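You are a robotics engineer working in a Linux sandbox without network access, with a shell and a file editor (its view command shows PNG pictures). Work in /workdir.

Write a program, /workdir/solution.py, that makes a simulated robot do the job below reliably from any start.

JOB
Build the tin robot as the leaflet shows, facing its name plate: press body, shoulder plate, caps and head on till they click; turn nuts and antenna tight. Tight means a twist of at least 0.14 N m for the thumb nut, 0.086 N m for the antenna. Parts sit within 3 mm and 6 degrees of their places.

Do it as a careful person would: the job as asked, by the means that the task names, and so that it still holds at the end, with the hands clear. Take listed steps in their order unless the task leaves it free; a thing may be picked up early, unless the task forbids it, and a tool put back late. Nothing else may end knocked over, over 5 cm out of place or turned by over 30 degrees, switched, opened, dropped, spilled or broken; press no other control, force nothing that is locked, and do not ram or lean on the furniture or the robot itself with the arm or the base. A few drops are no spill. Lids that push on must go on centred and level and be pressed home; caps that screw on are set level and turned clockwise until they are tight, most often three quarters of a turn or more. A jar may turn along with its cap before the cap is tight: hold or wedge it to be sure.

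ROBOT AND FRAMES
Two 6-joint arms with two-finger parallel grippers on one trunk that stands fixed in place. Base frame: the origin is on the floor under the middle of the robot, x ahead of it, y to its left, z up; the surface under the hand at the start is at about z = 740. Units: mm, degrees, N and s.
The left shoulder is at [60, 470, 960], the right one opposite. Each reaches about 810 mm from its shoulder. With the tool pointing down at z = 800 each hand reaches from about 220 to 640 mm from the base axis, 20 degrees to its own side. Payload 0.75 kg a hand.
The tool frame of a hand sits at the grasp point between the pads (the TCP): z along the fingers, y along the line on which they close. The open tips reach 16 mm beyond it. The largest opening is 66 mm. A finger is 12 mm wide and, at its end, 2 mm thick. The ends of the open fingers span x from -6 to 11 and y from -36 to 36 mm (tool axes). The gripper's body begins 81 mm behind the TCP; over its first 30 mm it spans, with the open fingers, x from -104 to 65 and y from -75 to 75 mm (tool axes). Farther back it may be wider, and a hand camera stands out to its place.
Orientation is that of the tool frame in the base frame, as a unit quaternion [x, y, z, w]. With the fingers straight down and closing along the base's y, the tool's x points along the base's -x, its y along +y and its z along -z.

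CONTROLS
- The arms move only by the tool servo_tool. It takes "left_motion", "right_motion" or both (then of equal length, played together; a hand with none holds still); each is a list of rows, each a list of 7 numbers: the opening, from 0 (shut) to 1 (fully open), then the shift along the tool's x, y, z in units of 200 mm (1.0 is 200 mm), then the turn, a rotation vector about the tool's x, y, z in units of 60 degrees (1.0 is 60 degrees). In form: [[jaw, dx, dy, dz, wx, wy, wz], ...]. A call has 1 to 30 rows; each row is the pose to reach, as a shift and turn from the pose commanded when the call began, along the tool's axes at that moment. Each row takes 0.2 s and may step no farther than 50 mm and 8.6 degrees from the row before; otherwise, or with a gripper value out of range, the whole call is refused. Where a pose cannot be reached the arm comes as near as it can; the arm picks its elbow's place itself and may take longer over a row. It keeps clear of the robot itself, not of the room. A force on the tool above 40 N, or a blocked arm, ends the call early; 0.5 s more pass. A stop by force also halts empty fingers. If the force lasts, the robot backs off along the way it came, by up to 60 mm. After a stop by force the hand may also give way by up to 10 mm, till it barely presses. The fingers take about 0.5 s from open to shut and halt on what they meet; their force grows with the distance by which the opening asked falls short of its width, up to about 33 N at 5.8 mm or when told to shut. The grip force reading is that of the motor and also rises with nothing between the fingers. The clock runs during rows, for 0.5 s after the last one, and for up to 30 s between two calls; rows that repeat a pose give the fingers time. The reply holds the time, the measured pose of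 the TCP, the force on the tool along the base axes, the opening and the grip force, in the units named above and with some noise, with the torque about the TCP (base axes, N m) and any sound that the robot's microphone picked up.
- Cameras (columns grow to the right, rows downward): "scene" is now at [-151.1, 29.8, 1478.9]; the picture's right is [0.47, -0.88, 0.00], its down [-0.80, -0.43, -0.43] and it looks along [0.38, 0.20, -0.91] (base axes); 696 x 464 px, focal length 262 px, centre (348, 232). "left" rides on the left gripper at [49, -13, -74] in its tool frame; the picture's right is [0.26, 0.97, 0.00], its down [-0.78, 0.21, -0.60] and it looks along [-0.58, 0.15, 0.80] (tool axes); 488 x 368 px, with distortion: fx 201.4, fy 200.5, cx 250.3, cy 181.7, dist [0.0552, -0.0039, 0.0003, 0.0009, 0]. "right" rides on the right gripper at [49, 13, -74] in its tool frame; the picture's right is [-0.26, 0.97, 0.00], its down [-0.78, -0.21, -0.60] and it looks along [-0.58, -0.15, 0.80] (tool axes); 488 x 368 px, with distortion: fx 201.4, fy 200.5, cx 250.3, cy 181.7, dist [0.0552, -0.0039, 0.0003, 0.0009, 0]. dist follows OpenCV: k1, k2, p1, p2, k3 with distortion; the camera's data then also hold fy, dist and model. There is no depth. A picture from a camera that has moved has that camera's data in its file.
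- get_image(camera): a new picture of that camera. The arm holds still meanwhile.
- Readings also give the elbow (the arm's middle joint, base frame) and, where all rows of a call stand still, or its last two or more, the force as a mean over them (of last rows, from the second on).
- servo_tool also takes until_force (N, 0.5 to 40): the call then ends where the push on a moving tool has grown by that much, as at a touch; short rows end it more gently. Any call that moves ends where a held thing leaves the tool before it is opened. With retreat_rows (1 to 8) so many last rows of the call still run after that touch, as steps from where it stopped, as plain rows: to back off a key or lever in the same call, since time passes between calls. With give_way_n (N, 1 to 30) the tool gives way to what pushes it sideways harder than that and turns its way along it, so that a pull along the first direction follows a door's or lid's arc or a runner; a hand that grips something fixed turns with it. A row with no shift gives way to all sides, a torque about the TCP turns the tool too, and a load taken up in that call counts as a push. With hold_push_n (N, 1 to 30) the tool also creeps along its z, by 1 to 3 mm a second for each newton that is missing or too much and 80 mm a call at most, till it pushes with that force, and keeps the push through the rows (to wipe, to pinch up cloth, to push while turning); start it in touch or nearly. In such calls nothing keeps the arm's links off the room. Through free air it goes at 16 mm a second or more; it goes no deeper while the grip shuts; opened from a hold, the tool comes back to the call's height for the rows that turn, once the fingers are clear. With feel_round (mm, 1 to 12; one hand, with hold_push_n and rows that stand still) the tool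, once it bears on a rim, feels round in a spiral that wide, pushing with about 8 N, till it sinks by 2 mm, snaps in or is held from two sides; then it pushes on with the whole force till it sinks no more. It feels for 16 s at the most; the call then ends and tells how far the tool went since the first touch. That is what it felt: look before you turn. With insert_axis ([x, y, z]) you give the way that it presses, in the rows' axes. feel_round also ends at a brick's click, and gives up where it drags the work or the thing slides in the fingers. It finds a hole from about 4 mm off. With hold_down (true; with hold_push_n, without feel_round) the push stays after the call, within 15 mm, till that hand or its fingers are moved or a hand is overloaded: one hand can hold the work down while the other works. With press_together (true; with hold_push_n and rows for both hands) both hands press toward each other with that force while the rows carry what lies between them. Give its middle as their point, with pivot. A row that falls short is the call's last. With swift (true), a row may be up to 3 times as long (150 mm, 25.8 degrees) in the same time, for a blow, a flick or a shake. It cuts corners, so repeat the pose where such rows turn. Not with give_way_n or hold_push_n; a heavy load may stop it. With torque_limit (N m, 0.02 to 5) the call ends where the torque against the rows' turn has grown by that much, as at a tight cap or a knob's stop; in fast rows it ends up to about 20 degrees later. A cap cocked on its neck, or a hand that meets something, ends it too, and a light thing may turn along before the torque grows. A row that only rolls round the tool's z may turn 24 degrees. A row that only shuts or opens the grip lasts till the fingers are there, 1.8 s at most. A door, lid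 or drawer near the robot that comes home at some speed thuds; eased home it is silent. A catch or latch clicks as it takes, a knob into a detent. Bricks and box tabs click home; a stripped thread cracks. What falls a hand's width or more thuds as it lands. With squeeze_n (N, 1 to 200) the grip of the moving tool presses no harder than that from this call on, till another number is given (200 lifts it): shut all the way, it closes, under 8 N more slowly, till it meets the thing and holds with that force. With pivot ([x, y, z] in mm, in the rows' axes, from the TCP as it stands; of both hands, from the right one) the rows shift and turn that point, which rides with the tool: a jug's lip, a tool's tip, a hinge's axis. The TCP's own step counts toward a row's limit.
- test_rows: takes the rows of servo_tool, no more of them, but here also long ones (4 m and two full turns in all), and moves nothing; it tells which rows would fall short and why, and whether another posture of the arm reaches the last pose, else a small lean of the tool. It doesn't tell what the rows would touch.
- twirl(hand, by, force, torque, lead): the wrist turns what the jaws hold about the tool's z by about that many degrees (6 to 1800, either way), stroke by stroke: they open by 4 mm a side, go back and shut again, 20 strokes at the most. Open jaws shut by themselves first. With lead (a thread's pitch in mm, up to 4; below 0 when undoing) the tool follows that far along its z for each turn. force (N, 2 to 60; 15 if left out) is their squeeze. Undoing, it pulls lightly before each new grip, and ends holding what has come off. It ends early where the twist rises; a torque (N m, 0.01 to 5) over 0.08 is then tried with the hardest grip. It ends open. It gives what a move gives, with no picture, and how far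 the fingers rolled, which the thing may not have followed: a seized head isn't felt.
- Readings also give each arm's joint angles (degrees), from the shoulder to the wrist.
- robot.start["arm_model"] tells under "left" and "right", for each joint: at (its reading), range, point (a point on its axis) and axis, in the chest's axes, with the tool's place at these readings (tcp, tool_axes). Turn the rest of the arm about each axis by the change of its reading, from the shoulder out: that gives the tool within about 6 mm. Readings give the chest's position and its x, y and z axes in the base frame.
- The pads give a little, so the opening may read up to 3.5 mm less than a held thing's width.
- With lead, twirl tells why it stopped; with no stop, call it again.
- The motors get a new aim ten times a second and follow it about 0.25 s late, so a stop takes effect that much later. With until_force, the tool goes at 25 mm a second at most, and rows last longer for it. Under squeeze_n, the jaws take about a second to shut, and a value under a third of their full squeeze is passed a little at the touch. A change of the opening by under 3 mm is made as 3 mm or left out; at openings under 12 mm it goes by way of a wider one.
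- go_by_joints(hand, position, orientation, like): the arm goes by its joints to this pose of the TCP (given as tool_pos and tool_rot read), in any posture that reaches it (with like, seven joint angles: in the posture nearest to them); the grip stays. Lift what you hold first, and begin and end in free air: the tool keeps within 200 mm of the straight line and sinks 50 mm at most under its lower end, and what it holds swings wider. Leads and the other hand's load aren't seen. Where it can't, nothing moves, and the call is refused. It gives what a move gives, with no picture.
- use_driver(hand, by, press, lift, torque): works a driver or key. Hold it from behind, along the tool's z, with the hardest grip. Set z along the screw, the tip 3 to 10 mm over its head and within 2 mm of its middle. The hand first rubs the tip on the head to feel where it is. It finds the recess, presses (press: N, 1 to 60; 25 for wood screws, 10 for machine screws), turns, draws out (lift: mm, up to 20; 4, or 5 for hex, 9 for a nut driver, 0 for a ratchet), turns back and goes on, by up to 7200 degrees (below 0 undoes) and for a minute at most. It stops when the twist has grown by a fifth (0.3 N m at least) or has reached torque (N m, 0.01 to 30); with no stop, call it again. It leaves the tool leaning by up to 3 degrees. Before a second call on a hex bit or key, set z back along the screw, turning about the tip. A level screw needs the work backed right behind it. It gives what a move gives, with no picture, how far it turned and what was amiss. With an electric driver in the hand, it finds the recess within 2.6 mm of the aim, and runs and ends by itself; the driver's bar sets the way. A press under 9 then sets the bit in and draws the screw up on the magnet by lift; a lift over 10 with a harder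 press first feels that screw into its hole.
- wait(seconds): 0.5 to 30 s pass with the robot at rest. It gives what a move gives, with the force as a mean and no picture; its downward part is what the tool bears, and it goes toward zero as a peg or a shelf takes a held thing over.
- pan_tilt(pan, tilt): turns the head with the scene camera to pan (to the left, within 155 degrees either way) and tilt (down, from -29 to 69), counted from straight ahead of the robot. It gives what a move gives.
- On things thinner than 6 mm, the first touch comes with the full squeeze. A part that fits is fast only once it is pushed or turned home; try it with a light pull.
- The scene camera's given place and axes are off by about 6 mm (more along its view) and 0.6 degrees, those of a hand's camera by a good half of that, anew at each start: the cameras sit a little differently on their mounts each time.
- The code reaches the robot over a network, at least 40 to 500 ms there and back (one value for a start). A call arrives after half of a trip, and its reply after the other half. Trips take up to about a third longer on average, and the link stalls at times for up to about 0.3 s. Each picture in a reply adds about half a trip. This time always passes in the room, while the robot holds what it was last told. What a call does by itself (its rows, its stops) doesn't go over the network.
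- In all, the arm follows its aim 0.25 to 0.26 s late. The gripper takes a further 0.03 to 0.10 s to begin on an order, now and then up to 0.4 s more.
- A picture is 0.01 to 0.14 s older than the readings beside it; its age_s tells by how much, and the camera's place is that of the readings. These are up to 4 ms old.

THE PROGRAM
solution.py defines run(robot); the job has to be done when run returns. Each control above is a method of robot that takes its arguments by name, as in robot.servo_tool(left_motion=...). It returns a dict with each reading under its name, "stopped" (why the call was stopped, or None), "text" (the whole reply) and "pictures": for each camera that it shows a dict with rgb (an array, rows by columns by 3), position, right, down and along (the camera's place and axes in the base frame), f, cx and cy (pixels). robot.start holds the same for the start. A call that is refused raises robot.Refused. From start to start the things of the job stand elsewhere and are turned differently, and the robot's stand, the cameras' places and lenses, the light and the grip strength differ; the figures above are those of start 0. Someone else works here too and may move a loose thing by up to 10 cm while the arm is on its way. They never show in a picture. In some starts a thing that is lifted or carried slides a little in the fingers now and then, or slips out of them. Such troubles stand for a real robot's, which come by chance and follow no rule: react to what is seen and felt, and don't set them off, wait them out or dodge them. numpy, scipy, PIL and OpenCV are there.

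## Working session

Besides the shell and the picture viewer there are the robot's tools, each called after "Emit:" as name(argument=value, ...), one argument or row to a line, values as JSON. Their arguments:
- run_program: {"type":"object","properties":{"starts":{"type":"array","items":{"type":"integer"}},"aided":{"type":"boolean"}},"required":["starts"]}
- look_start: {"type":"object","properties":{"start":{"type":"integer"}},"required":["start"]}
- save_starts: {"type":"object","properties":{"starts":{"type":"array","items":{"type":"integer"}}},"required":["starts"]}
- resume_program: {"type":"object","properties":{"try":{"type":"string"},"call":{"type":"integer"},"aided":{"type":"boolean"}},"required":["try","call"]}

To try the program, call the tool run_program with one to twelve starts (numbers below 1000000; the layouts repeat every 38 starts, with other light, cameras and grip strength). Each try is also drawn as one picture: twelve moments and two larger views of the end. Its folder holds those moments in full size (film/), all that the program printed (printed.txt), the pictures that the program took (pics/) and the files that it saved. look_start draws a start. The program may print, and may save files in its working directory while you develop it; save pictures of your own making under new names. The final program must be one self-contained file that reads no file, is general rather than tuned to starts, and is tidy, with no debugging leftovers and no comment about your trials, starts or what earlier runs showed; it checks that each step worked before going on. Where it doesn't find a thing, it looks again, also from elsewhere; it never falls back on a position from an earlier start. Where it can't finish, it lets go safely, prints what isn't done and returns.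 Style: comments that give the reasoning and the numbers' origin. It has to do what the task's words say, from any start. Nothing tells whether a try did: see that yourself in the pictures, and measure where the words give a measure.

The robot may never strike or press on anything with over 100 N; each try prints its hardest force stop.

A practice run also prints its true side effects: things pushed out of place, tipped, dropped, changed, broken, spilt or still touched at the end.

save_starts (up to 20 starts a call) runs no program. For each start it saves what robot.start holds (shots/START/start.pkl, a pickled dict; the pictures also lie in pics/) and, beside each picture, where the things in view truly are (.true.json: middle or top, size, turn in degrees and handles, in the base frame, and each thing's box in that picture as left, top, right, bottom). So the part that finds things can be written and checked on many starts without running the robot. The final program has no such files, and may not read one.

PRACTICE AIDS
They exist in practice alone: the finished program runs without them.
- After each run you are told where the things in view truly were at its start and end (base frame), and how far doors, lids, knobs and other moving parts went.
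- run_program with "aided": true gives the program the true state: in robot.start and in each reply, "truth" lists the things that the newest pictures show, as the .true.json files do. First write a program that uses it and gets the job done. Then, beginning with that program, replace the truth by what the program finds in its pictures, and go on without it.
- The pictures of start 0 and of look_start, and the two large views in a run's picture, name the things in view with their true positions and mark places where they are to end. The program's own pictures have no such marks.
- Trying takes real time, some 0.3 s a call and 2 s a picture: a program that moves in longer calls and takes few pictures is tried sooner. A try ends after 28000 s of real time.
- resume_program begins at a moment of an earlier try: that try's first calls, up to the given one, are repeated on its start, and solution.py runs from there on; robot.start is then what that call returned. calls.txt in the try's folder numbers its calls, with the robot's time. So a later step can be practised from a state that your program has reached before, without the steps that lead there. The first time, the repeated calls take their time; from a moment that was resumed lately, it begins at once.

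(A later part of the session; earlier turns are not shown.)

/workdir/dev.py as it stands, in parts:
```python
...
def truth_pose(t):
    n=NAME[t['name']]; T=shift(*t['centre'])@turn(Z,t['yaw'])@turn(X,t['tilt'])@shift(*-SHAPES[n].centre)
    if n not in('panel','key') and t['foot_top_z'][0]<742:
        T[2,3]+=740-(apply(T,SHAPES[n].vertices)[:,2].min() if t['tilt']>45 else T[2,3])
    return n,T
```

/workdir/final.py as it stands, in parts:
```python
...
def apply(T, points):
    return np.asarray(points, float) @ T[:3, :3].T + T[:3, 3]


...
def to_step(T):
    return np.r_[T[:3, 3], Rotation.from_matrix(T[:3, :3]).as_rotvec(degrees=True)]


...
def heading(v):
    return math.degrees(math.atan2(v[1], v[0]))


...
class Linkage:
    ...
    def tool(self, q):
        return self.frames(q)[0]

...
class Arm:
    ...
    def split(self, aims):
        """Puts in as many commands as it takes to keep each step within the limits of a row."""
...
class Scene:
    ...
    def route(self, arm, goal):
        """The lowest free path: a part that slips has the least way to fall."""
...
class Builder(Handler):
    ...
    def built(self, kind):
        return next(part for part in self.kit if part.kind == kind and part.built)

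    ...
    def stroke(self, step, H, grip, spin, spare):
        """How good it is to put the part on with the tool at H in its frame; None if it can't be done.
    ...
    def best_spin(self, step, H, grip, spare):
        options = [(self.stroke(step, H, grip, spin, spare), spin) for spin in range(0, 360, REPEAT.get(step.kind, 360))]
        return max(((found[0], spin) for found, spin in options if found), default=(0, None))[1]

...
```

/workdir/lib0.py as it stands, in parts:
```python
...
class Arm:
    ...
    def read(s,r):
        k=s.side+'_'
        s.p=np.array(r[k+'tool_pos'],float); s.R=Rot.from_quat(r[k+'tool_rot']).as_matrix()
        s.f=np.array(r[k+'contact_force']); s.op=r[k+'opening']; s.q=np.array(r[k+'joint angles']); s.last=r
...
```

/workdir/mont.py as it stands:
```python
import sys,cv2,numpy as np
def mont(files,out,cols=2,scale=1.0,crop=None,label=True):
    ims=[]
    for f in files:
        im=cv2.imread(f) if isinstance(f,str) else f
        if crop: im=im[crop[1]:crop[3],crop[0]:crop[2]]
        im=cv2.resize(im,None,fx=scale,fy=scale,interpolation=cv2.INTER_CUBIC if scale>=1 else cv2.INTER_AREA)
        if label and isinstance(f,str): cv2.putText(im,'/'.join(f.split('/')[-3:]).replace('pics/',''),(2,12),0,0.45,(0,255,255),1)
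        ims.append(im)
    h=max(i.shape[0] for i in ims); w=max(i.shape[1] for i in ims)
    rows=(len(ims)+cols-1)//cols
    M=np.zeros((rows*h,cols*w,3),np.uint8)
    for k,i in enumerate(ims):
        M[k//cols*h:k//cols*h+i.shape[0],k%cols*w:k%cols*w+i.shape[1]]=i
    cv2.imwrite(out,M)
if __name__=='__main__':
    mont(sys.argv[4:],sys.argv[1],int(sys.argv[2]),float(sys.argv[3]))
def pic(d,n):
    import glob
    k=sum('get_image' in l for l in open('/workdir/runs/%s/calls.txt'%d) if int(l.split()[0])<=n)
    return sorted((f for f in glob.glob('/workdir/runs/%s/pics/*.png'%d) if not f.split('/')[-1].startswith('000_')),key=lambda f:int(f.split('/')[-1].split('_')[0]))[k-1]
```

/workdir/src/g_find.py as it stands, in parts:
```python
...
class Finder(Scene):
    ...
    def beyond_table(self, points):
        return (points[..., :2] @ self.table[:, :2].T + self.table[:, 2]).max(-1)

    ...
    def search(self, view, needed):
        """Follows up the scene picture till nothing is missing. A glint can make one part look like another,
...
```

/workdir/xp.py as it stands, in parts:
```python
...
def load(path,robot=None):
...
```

View /workdir/v/a.png

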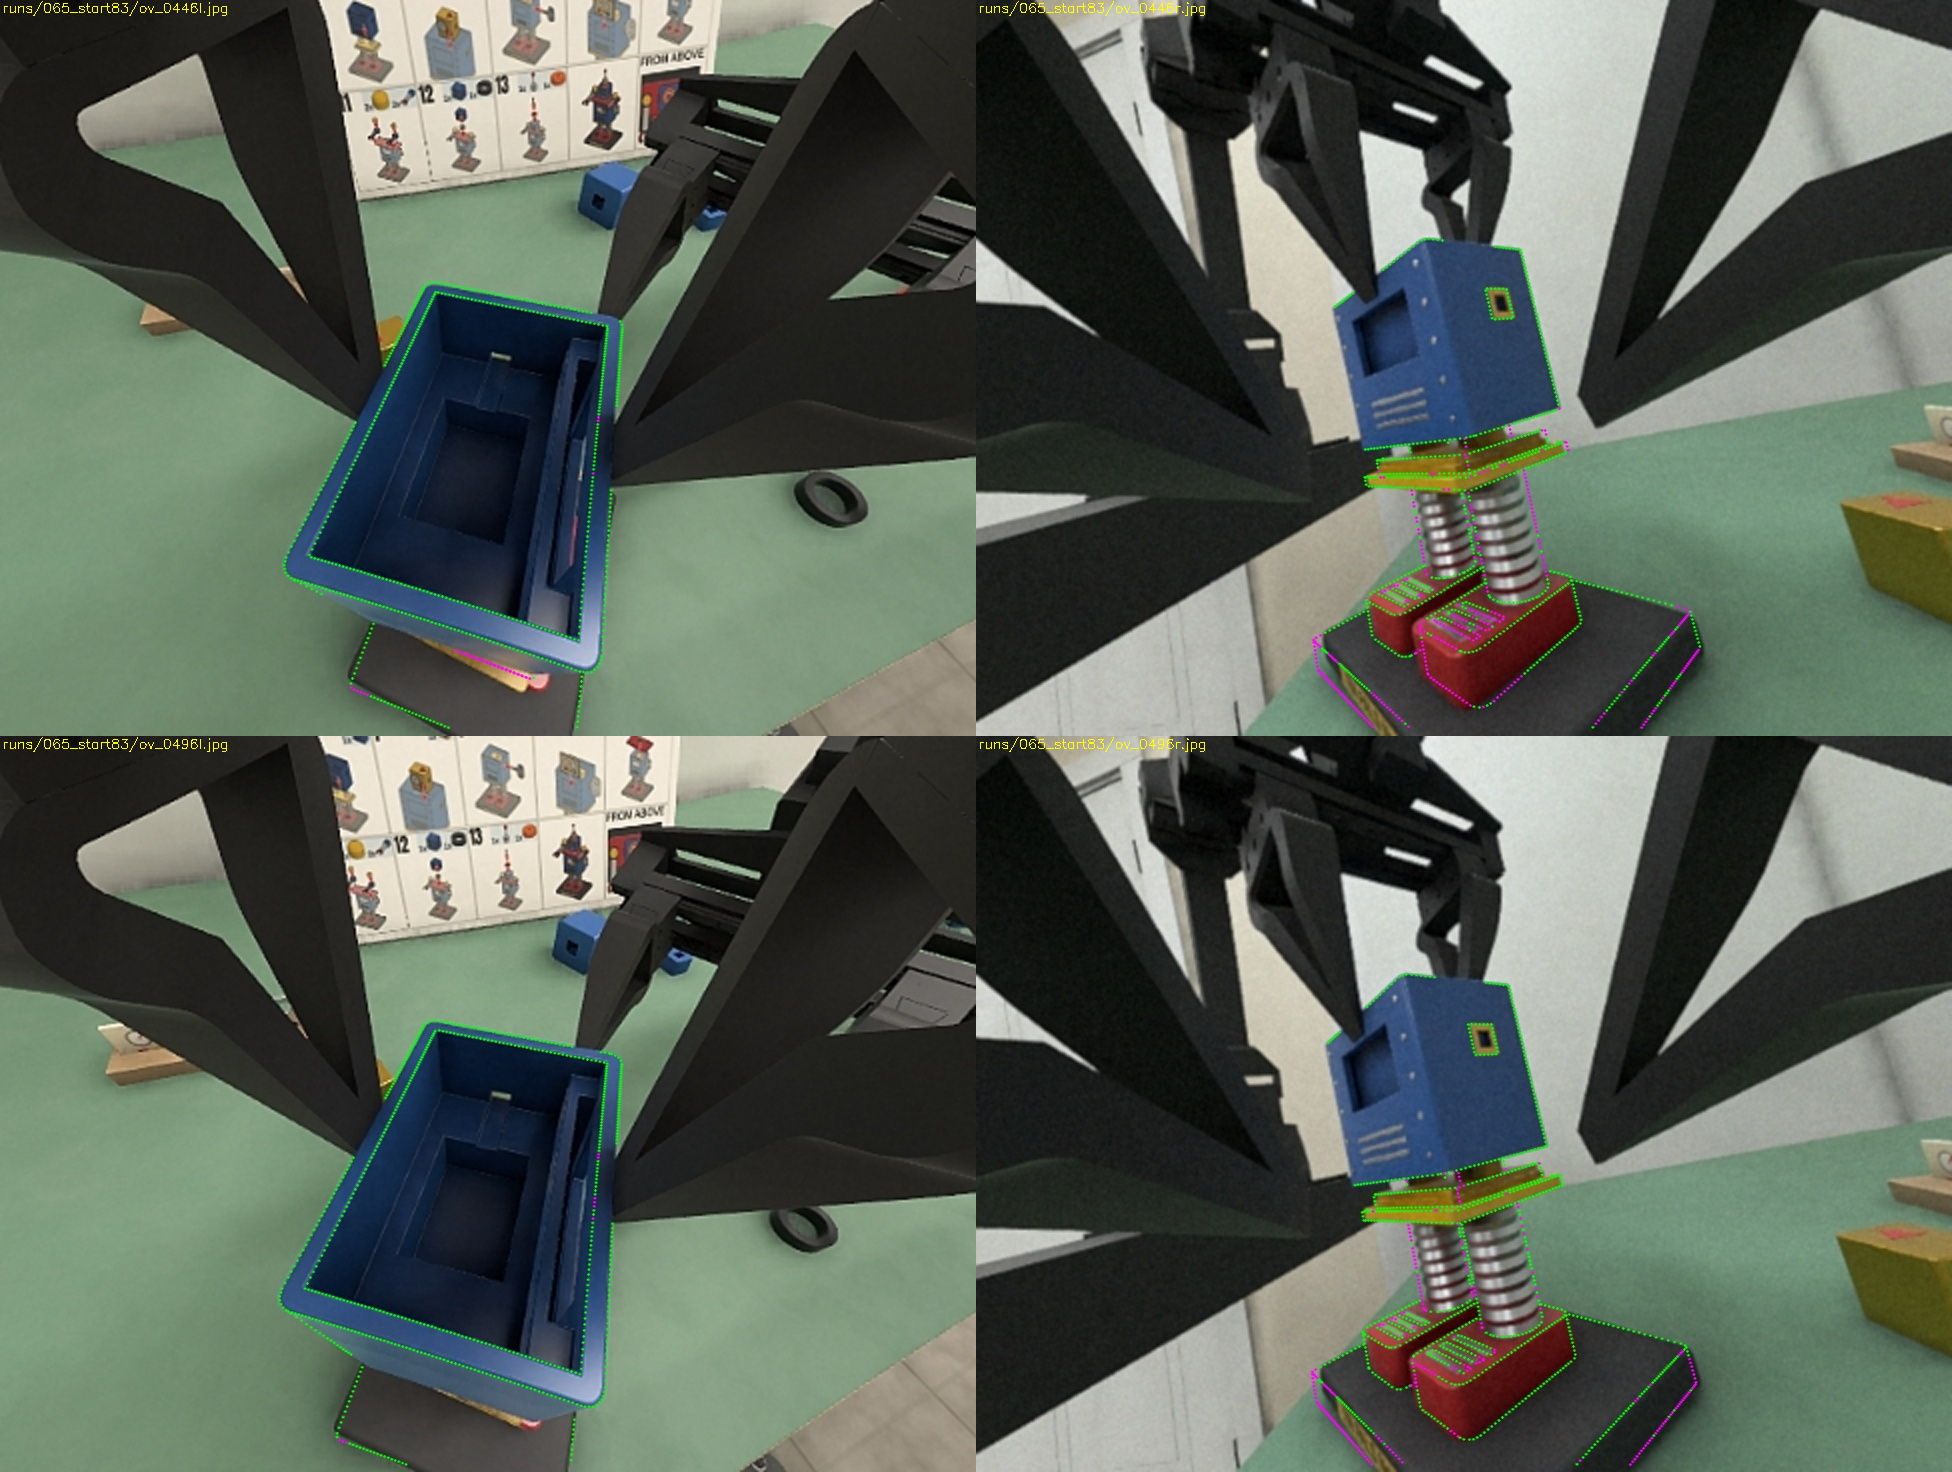

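```bash
cd /workdir && cat > t1.py <<'E'
from xp import *
import glob,sys,re
for d in sys.argv[1:]:
    print(d)
    tags={int(l.split()[0]):l.split('CHECKPOINT')[1].split('real')[0].strip()[:30] for l in open('runs/%s/out.txt'%d) if 'CHECKPOINT' in l}
    last=None
    for n in sorted(tags):
        if tags[n]=='view': continue
        sc=load('%s/ck_%d.pkl'%(d,n))
        t=[truth_pose(t)[1] for t in sc.truth or [] if t['name']=='robot stand']
        if t and sc.built('stand').guess:
            e=to_step(inv(t[0])@sc.built('stand').T)
            if last is None or np.abs(to_step(inv(last)@t[0])).max()>0.8:
                print(n,tags[n],'moved',None if last is None else to_step(inv(last)@t[0])[[0,1,5]].round(1),'err',e[[0,1,5]].round(1))
            last=t[0]
E
python t1.py 065_start83 065_start44 065_start74 065_start68
```

```text
065_start83
126 set up moved None err [-1.7  3.1  0.7]
336 done nut moved [-6.2  1.7  0. ] err [-1.1  3.3  1.1]
419 done nut moved [-4.   2.1 -7. ] err [2.1 1.8 8.2]
065_start44
140 set up moved None err [ 7.5  3.3 -0.6]
353 done nut moved [-3.1  1.8 -2. ] err [8.4 7.3 1. ]
441 done nut moved [-0.1  2.2  3. ] err [ 7.   7.  -0.1]
065_start74
116 set up moved None err [ 7.3 -3.3  0.6]
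338 done nut moved [-4.   6.1 -5. ] err [ 7.1 -4.9  1.1]
422 done nut moved [2.7 5.4 4. ] err [ 5.9 -4.2  0.3]
065_start68
126 set up moved None err [ 0.6 -1.6  0.5]
324 done nut moved [ 0.6  0.8 -1. ] err [ 0.2 -1.9  0.5]
396 done nut moved [ 4.2  0.8 -2. ] err [-0.3 -2.6  0.5]
```

```bash
cd /workdir && awk '$1>=590 && $1<=680' runs/065_start74/out.txt | grep -v ' blob \|stops so far' | cut -c1-180; awk '$1>=965 && $1<=985' runs/065_start74/out.txt | grep -v ' blob \|stops so far' | cut -c1-180; echo; awk '$1>=640 && $1<=665' runs/065_start68/out.txt | grep -v ' blob ' | cut -c1-200
```

```text
592     fit lr key 0.67/169 body 0.86/107 stand 0.76/98 hip 0.79/82 nut 0.00/0 motor 0.00/0 jump 1.7
592   in hand [-1.57  0.09  0.14 -0.56  2.29  0.35] 2.90
592   lined up 44.38 [ 0.   -0.72  2.59  0.1   0.77  0.26] [0.47 0.45 0.49 0.48 0.97 0.26]
595     fit lr key 0.67/168 body 0.86/109 stand 0.78/95 hip 0.78/83 nut 0.00/0 motor 0.00/0 jump 1.5
595   in hand [-1.58  0.12 -0.09 -0.44  2.92  0.43] 2.90
595   lined up 44.32 [ 0.   -0.48  2.42  0.07  0.54  0.3 ] [0.46 0.42 0.45 0.48 1.   0.24]
596   peck depth 3.5 push 3.8 [ 0.    0.3   1.61 -0.29  0.21 -0.01] [0. 0. 0.]
597   slid 18.70 19.95 [ 0.   -0.16  2.08 -0.31 -0.04 -0.01] 3.66
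598   peck depth 3.1 push 2.8 [ 0.    0.15  1.26 -0.23  0.06 -0.03] [0. 0. 0.]
599   slid -1.50 3.60 [ 0.    0.7   1.25 -0.27 -0.4   0.33] 4.63
601     fit lr key 0.70/78 body 0.84/446 stand 0.85/29 hip 0.79/82 nut 0.00/0 motor 0.56/80 jump 3.9
601   in hand [-1.42  0.04 -1.42 -0.91  9.3   0.6 ] 2.90
601   in place 4.35 [ 0.    1.18  0.47 -0.76  5.95  0.79]
605     fit lr key 0.66/170 body 0.85/107 stand 0.77/81 hip 0.78/82 nut 0.00/0 motor 0.00/0 jump 1.8
605   in hand [-1.52  0.15 -1.17 -0.61  6.49  0.58] 2.90
605   lined up 50.35 [ 0.    0.63  0.35 -0.6   3.36  0.88] [0.39 0.3  0.49 0.48 1.2  0.23]
608     fit lr key 0.68/170 body 0.86/107 stand 0.80/80 hip 0.79/83 nut 0.00/0 motor 0.00/0 jump 1.2
608   in hand [-1.7   0.22 -0.86 -0.45  6.47  0.75] 2.90
608   lined up 44.43 [ 0.   -0.21  1.05  0.06  0.03  0.21] [0.4  0.32 0.44 0.46 1.09 0.23]
609   peck depth 0.4 push 6.4 [ 0.    1.14  1.15 -0.27 -0.17  0.41] [0. 0. 0.]
610   peck depth 0.5 push 5.2 [ 0.    0.5   1.66 -0.43 -0.35  0.3 ] [ 0.   -0.34 -0.35]
611   peck depth 0.4 push 4.9 [ 0.    0.62  0.84 -0.12 -0.11  0.48] [ 0.   -0.49 -0.8 ]
612   peck depth 0.3 push 5.6 [ 0.    0.71 -0.26 -0.06 -0.23  0.42] [ 0.   -0.93 -1.3 ]
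613   peck depth 0.5 push 5.3 [ 0.   -0.61  0.74 -0.22 -0.09  0.33] [ 0.   -1.47 -1.04]
614   twice depth 0.4 push 6.6
615   peck depth 0.2 push 6.1 [ 0.    0.17  0.14 -0.27 -0.17  0.41] [ 0.   -1.19 -1.77]
618     fit lr key 0.68/171 body 0.86/107 stand 0.79/89 hip 0.78/84 nut 0.00/0 motor 0.00/0 jump 1.0
618   in hand [-1.83  0.27 -0.81 -0.34  6.76  0.89] 2.90
619   peck depth 0.7 push 6.1 [ 0.   -1.18 -0.08 -0.4  -0.35  0.44] [ 0.   -1.56 -2.21]
620   twice depth 0.3 push 6.5
621   peck depth 0.4 push 4.3 [ 0.    0.99 -0.79 -0.24 -0.18  0.44] [ 0.   -0.61 -2.5 ]
622   peck depth 0.5 push 4.3 [ 0.   -1.01 -0.9  -0.1  -0.22  0.1 ] [ 0.   -1.58 -2.5 ]
623   peck depth 0.5 push 5.4 [ 0.   -1.02  1.01 -0.28 -0.3   0.34] [ 0.   -1.68 -0.5 ]
624   twice depth 0.7 push 6.8
625   peck depth 0.4 push 5.1 [ 0.    0.38  0.71 -0.15 -0.31  0.33] [ 0.   0.4 -1.5]
626   peck depth 0.5 push 4.2 [ 0.    0.17 -1.2  -0.21 -0.07  0.32] [ 0.   -0.34 -2.75]
627   twice depth 0.5 push 4.9
630     fit lr key 0.68/170 body 0.86/106 stand 0.79/89 hip 0.79/85 nut 0.00/0 motor 0.00/0 jump 1.3
630   in hand [-1.83  0.31 -0.7  -0.31  7.01  1.  ] 2.90
631   peck depth 0.8 push 4.6 [ 0.    2.34 -0.24 -0.3  -0.31  0.51] [ 0.    0.94 -1.75]
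632   twice depth 0.8 push 6.4
633   peck depth 0.9 push 4.8 [ 0.   -0.39  0.14 -0.34 -0.06  0.41] [ 0.   -2.31 -1.5 ]
634   twice depth 0.6 push 5.4
635   peck depth 0.9 push 5.9 [ 0.   -0.73 -1.78 -0.07 -0.03  0.43] [ 0.   -1.64 -3.25]
636   twice depth 0.7 push 4.5
637   peck depth 0.8 push 4.7 [ 0.   -1.82  2.24 -0.17 -0.26  0.43] [ 0.   -1.57  0.26]
638   twice depth 0.9 push 6.5
639   peck depth 0.6 push 4.1 [ 0.    1.13 -1.87  0.05 -0.09  0.18] [ 0.    0.57 -2.75]
640   twice depth 0.8 push 5.8
641   peck depth 1.0 push 4.3 [ 0.   -0.72  0.43 -0.09 -0.06  0.43] [ 0.   -2.39 -1.31]
642   twice depth 0.9 push 5.6
645     fit lr key 0.69/166 body 0.85/106 stand 0.79/90 hip 0.79/85 nut 0.00/0 motor 0.00/0 jump 0.9
645   in hand [-1.79  0.34 -0.62 -0.23  6.93  1.03] 2.90
646   peck depth 0.8 push 5.4 [ 0.    2.28  0.49 -0.42 -0.05  0.43] [ 0.    0.55 -0.94]
647   twice depth 0.8 push 4.9
648   peck depth 0.8 push 4.9 [ 0.   -2.18 -1.85  0.04 -0.09  0.35] [ 0.   -2.93 -2.19]
649   twice depth 0.9 push 7.4
650   peck depth 0.6 push 4.0 [ 0.    0.04  1.18 -0.22 -0.22  0.08] [ 0.   -1.3   0.64]
651   twice depth 0.9 push 5.1
652   peck depth 0.9 push 5.5 [ 0.   -3.39  1.16 -0.09 -0.17  0.09] [ 0.   -3.14 -0.44]
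653   twice depth 0.7 push 7.0
654   peck depth 0.8 push 4.6 [ 0.    1.22 -0.72 -0.41 -0.3   0.4 ] [ 0.    0.53 -1.63]
655   twice depth 1.1 push 5.7
656   peck depth 1.1 push 5.3 [ 0.    1.31  1.39 -0.45 -0.16  0.15] [0.   0.79 0.43]
657   twice depth 0.9 push 6.4
660     fit lr key 0.68/168 body 0.85/106 stand 0.79/92 hip 0.79/87 nut 0.00/0 motor 0.00/0 jump 0.8
660   in hand [-1.88  0.34 -0.63 -0.13  7.    1.11] 2.90
660 CHECKPOINT TROUBLE the key does not go in real 1643
666     fit r stand 0.85/51 foot 0.81/109 foot 0.70/50 leg 0.72/18 leg 0.25/2 hip 0.80/44 nut 0.00/0 nut 0.00/0 body 0.80/92 motor 0.70/14 jump 1.2
669     fit r key 0.74/72 jump 2.1
669     fit r key 0.74/74 jump 2.2
669     fit r key 0.51/75 jump 1.8
669     fit r key 0.74/74 jump 2.0
669     fit r key 0.47/76 jump 0.9
669     fit r key 0.74/74 jump 1.3
669     fit r key 0.54/75 jump 1.5
669     fit r key 0.74/74 jump 2.4
669     fit r key 0.57/74 jump 1.6
669     fit r key 0.44/79 jump 1.3
669     fit r key 0.74/74 jump 1.1
669     fit r key 0.42/75 jump 1.3
669     fit r key 0.36/75 jump 1.7
669     fit r key 0.44/75 jump 1.8
669     fit r key 0.44/78 jump 1.2
669     fit r key 0.36/72 jump 1.1
669   in hand [-0.99  0.35  0.35 -0.1   0.52  1.07] 2.90
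671     fit l key 0.66/135 body 0.00/0 stand 0.81/26 hip 0.00/0 nut 0.00/0 motor 0.00/0 jump 1.7
671   in hand [-1.66  0.31  0.27 -0.1   1.88  0.66] 2.90
675     fit lr key 0.65/171 body 0.84/134 stand 0.79/95 hip 0.79/81 nut 0.00/0 motor 0.00/0 jump 1.8
675   in hand [-1.48  0.26  0.03 -0.53  2.41  0.59] 2.90
675   lined up 45.13 [ 0.   -0.84  0.82 -0.27  0.84 -0.3 ] [0.48 0.48 0.48 0.49 0.93 0.26]
676   slid 40.70 41.01 [ 0.   -0.29  0.7  -0.27 -0.09 -0.29] 4.42
677   peck depth 4.4 push 4.0 [ 0.    0.52  1.89 -0.11 -0.15  0.21] [0. 0. 0.]
678   slid 18.70 18.92 [ 0.   -0.99  1.67 -0.4  -0.16  0.09] 3.20
679   peck depth 4.5 push 3.0 [ 0.   -0.09  0.96 -0.23  0.01 -0.05] [0. 0. 0.]
680   slid -1.50 -0.91 [ 0.   -0.2   1.04 -0.19  0.01  0.08] 3.35
965     fit l head 0.80/168 jump 0.9
965   in hand [ 0.03 -1.19 -0.08  0.06 -0.31 -0.57] 37.00
966   set down miss [ 0.07 -0.   -0.45 -0.11 -0.09 -0.08] [-0.9  1.8  6.2]
968 move head left [ 0.   0.  20.3] 180 50 0 [350.    89.8  760.82] [321.63 115.53 743.61]
970     fit l head 0.83/157 jump 1.7
971   grasp miss [-2.86  0.75  1.8   0.11 -0.36  0.02] [-2.9  3.8  2.7] [ 0.08 -0.1   0.31 -0.13 -0.29  0.08]
974     fit l head 0.73/147 jump 0.6
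974   in hand [-0.1  -1.17  3.12 -0.44  0.42 -0.43] 52.90
976     fit l head 0.76/147 jump 1.9
976   in hand [-0.07 -0.36  4.01 -0.38  0.29 -0.52] 52.90
977   set down miss [-0.81 -1.19 -1.12  0.23 -0.04 -0.13] [-4.2  7.7  4.1]
978 CHECKPOINT TROUBLE a straight move is out of reach of the left arm real 2445
984     fit l stand 0.83/102 foot 0.73/32 foot 0.71/25 leg 0.74/9 leg 0.56/10 hip 0.82/44 nut 0.00/0 nut 0.00/0 body 0.86/42 motor 0.00/0 key 0.40/4 panel 0.00/0 shoulder 0.80/108 
985 move head left [ 0.  0. 28.] 0 0 0 [320.9  113.84 767.4 ] False

642     fit r arm 0.77/87 jump 0.7
643   grasp miss [ 1.33 -0.82  1.51  0.22 -0.15  0.18] [-0.8 -0.7  1.5] [ 0.08  0.07  0.05 -0.02  0.02  0.08]
646     fit r arm 0.70/91 jump 0.9
646   in hand [-0.03 -1.52  2.7  -0.8   0.06  0.54] 19.80
648     fit r arm 0.70/93 jump 0.7
648   in hand [ 0.05 -1.52  2.64 -0.56 -0.08  0.73] 19.80
649   set down miss [-0.24  0.53 -0.59  0.03 -0.26 -0.11] [ 1.1 -0.7  5.4]
651 move arm left [0.  0.  8.5] 180 0 0 [334.56  60.47 747.9 ] False
656     fit l arm 0.74/91 jump 0.6
657   grasp miss [-0.75 -1.53 -1.04  0.01  0.18  0.09] [0.8 0.4 1.9] [ 0.21 -0.    0.14  0.11 -0.07 -0.04]
660     fit l arm 0.57/103 jump 1.2
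660     fit l arm 0.58/103 jump 1.9
660     fit l arm 0.58/103 jump 1.5
660     fit l arm 0.54/102 jump 2.1
660     fit l arm 0.58/102 jump 3.6
660     fit l arm 0.58/104 jump 1.9
660     fit l arm 0.58/102 jump 2.6
660     fit l arm 0.37/103 jump 2.0
660     fit l arm 0.50/104 jump 2.3
660     fit l arm 0.42/101 jump 4.0
660     fit l arm 0.58/102 jump 2.6
660     fit l arm 0.57/103 jump 2.7
660     fit l arm 0.58/103 jump 2.4
660     fit l arm 0.32/94 jump 2.8
660     fit l arm 0.58/102 jump 4.0
660     fit l arm 0.38/100 jump 1.8
660   in hand [-0.16 -0.89  1.19  0.39  0.37 -0.52] 19.80
660 CHECKPOINT held arm real 1690
661   >> servo_tool heard: thud | stopped in row 4 (left hand): the held thing left the tool; the commanded pose is now the measured one
661 CHECKPOINT TROUBLE the left arm was stopped: stopped in row 4 (left hand): the held thing left the tool; the commanded pose is now the measured one real 1697
```

```bash
cd /workdir && grep -A22 '^#661 ' runs/065_start68/log.txt | cut -c1-200 | head -12; cat > t2.py <<'E'
from xp import *
sc=load('065_start68/ck_660.pkl')
print(sc.table.round(2)); st=sc.built('stand'); print(st.T[:3,3],heading(st.T[:3,0]))
arm=sc.left; step=sc.steps[13]; print(arm.T.round(2), arm.q)
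H=inv(step.part.T)@arm.T
spin=sc.best_spin(step,H,arm.grasp.grip,0.5)
goal=sc.stroke(step,H,arm.grasp.grip,spin,0.5)[1]
c=sc.route(arm,goal)
for a,b in zip([arm.q]+c,c):
    for q in np.linspace(a,b,6):
        T=arm.tool.at(q)[0]; p=apply(T@inv(H),step.part.shape.centre); print(q.round(),p.round(),sc.beyond_table(p[:2]).round())
    print()
E
python t2.py; ls runs/065_start68/ | grep -v 'ov_\|ck_'; ls runs/065_start68/film | head -20
```

```text
#661 servo_tool {'left_motion': 13} real 4.6
time_s: 1281.3
left_tool_pos: [322.1, 27.5, 967.2]
left_tool_rot: [0.816, 0.578, -0.014, -0.007]
left_contact_force: [0.0, -0.2, -2.3]
left_ft_torque: [-0.03, -0.03, -0.1]
left_opening: 0.0
left_gripper_force: 19.4
left_joint angles: [58.7, 34.0, 0.0, 57.7, 1.7, 89.1, -50.7]
left_elbow: [173.0, 285.2, 1176.0]
right_tool_pos: [373.4, -415.1, 1079.7]
right_tool_rot: [-0.128, 0.99, 0.004, 0.064]
[[    0.98    -0.18 -1095.29]
 [    1.       0.    -986.94]
 [    1.       0.01  -992.67]
 [   -1.      -0.01   265.1 ]
 [   -0.      -1.    -702.28]
 [    0.01     1.    -715.17]
 [   -1.      -0.     265.98]
 [   -1.      -0.     266.47]
 [   -0.82    -0.57  -173.14]
 [   -0.48    -0.88  -485.08]
 [    0.      -1.    -702.75]
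 [    0.      -1.    -704.99]
 [    0.01    -1.    -709.31]
 [   -0.       1.    -702.1 ]
 [   -0.       1.    -701.54]
 [    0.62     0.79 -1153.58]
 [    0.21     0.98  -891.42]
 [    0.05    -1.    -740.68]
 [    0.03    -1.    -729.76]
 [   -0.83     0.56  -169.5 ]
 [   -0.49     0.87  -477.57]
 [   -0.02     1.    -696.4 ]
 [   -0.11     0.99  -667.18]]
[359.42 227.09 740.07] 121.87609031229886
[[  0.32   0.95   0.   322.17]
 [  0.95  -0.32  -0.01  25.85]
 [ -0.     0.01  -1.   794.08]
 [  0.     0.     0.     1.  ]] [ 58.69  44.14  73.68   1.76  63.52 -50.82]
[ 59.  44.  74.   2.  64. -51.] [334.  60. 782.] -68.0
[ 59.  42.  70.   2.  69. -51.] [337.  55. 816.] -71.0
[ 59.  40.  67.   2.  74. -51.] [339.  53. 851.] -72.0
[ 59.  38.  64.   2.  79. -51.] [339.  53. 887.] -72.0
[ 59.  36.  61.   2.  85. -51.] [337.  55. 922.] -71.0
[ 59.  34.  57.   2.  90. -51.] [334.  60. 958.] -68.0

[ 59.  34.  57.   2.  90. -51.] [334.  60. 958.] -68.0
[ 54.  27.  68.   2.  87. -63.] [354. 103. 966.] -88.0
[ 50.  20.  78.   1.  84. -75.] [367. 149. 970.] -101.0
[ 46.  13.  88.   1.  81. -87.] [371. 195. 970.] -105.0
[ 42.   6.  99.   1.  77. -99.] [367. 241. 966.] -101.0
[  37.   -1.  109.    1.   74. -111.] [355. 285. 958.] -89.0

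[  37.   -1.  109.    1.   74. -111.] [355. 285. 958.] -89.0
[  37.   -1.  109.    1.   74. -111.] [355. 285. 957.] -89.0
[  37.   -1.  109.    1.   74. -111.] [355. 285. 956.] -89.0
[  37.   -1.  109.    1.   74. -111.] [355. 285. 955.] -89.0
[  37.   -1.  110.    1.   73. -111.] [355. 285. 954.] -89.0
[  37.   -1.  110.    1.   73. -111.] [355. 285. 953.] -89.0

calls.txt
film
film.png
final.json
log.txt
out.txt
pics
printed.txt
solution.py
00_0s.png
01_164s.png
02_526s.png
03_831s.png
04_1293s.png
05_1427s.png
06_1560s.png
07_1806s.png
08_1942s.png
09_2076s.png
10_2195s.png
11_2324s.png
```

```bash
cd /workdir && cat > t3.py <<'E'
import glob,re,os
for d in sorted(glob.glob('runs/0[3-9]*')):
    f=d+'/out.txt'
    if not os.path.exists(f): continue
    L=open(f).read().split('\n')
    log=None
    for i,l in enumerate(L):
        if 'TROUBLE' in l and ('left the tool' in l or 'has left the fingers' in l):
            n=int(l.split()[0])
            mv=[m for m in L[:i] if re.match(r'\d+ move ',m)]
            if not mv: continue
            kind,side=mv[-1].split()[2:4]
            log=log or open(d+'/log.txt').read()
            m=re.search(r'#%d .*?%s_tool_pos: (\[.*?\])'%(n,side),log,re.S)
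            fo=[x for x in L[i:] if re.match(r'\d+ +found %s '%kind,x)][:1]
            print(d[5:],n,'since move',n-int(mv[-1].split()[0]),kind,side,m and m.group(1),'| from',re.findall(r'\[.*?\]',mv[-1])[1],'|',fo and fo[0][:70])
E
python t3.py; cat e4.py
```

```text
051_start2 143 since move 18 head right [377.2, -420.4, 1081.7] | from [479.85 -93.29 760.84] | []
054_start2 65 since move 6 head right [483.5, -87.8, 804.9] | from [482.49 -94.62 760.82] | 73   found head [ 487.52 -101.56  760.8 ] [-0.  1. -0.] -55.07
054_start2 79 since move 20 head right [373.7, -417.2, 1081.5] | from [482.49 -94.62 760.82] | []
054_start5 95 since move 18 crown right [375.1, -414.5, 1081.3] | from [461.33 -33.44 745.  ] | []
056_start40 188 since move 9 leg left [396.3, 157.6, 893.8] | from [512.76 222.64 763.25] | []
056_start45 504 since move 53 motor left [424.8, 356.0, 814.1] | from [440.9  344.93 757.1 ] | []
065_start68 661 since move 10 arm left [322.1, 27.5, 967.2] | from [334.56  60.47 747.9 ] | []
065_start83 639 since move 6 shoulder left [515.5, 275.3, 811.7] | from [515.58 284.75 757.7 ] | 650   found shoulder [518.87 283.84 757.69] [ 0. -0.  1.] 99.38
# drop test: run with the kinds given by the start number
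def droptest(sc,kinds,seed):
    rng=np.random.default_rng(seed); t0=time.time()
    sc.attempt(sc.set_up)
    for k in kinds:
        if time.time()-t0>2700: break
        step=next(s for s in sc.steps if s.kind==k)
        try:
            def get():
                step.part=sc.choose(step); sc.fetch(step.part,sc.upright_grasps(step.part))
            if not any(p.kind==k for p in sc.parts): continue
            sc.TRIES=5; sc.attempt(get); p=step.part; arm=sc.left
            for t in range(30):
                spot=sc.spots(p,arm,sc.obstacles())[rng.integers(6)]
                q=arm.posture(downward((*spot,740+rng.uniform(70,170)),heading(np.r_[spot,0]-arm.linkage.shoulder)+rng.uniform(-90,90),rng.uniform(-40,40))@turn(X,rng.uniform(-30,30)))
                if q is not None and sc.gaps(arm,np.r_[arm.balls(q),moved(arm.tool.at(q)[0],sc.load(arm))],sc.obstacles()).min()>12: break
            sc.travel(arm,q); arm.grip(66); h=arm.T[2,3]-740; sc.robot.wait(seconds=2); sc.lose(p); sc.park(arm); sc.robot.get_image(camera='scene')
            tt=[t for t in sc.robot.truth if NAME.get(t['name'])==k]
            note('DROP',k,'h %.0f'%h,spot,[(t['centre'],t['yaw'],t['tilt']) for t in tt]); n0=G.n
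            def again():
                for o in sc.kit: o.built=o.built or (o.kind==k and o is not p and 'x')
                try: sc.choose(step)
                finally:
                    for o in sc.kit: o.built=o.built is True
                note('  believed',k,p.centre,p.T[2,:3]); sc.fetch(p,sc.upright_grasps(step.part))
            sc.attempt(again)
            tt=[t for t in sc.robot.truth if NAME.get(t['name'])==k and t['centre'][2]>770]
            note('RECOVERED',k,'calls',G.n-n0,'believed yaw %.0f'%heading(p.T[:3,0]),[(t['centre'],t['yaw'],t['tilt']) for t in tt])
            sc.put_away(arm)
        except Trouble as e:
            note('FAILED',k,e)
            try: sc.recover(True)
            except Trouble as e: note('FAILED recover',e)
            for p in sc.missing():
                if p.kind==k:
                    sc.kit.remove(p); tt=[t for t in sc.robot.truth if NAME.get(t['name'])==k]
                    for t in tt:
                        if not any(np.linalg.norm(o.centre-t['centre'])<15 for o in sc.parts): sc.fixtures.append((shift(*t['centre'][:2],740),Shape(rod(2*p.shape.radius,0,t['foot_top_z'][1]-740,BLACK))))
                    break
```

```bash
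cd /workdir && python - <<'E'
from mont import *
import cv2,numpy as np
fs=['runs/065_start74/ov_0595l.jpg','runs/065_start74/ov_0595r.jpg','runs/065_start74/ov_0608l.jpg','runs/065_start74/ov_0608r.jpg']
im=[cv2.imread(f)[150:620,200:800] for f in fs]
cv2.imwrite('v/a.png',np.vstack([np.hstack(im[:2]),np.hstack(im[2:])]))
E
```

```text
(no output)
```

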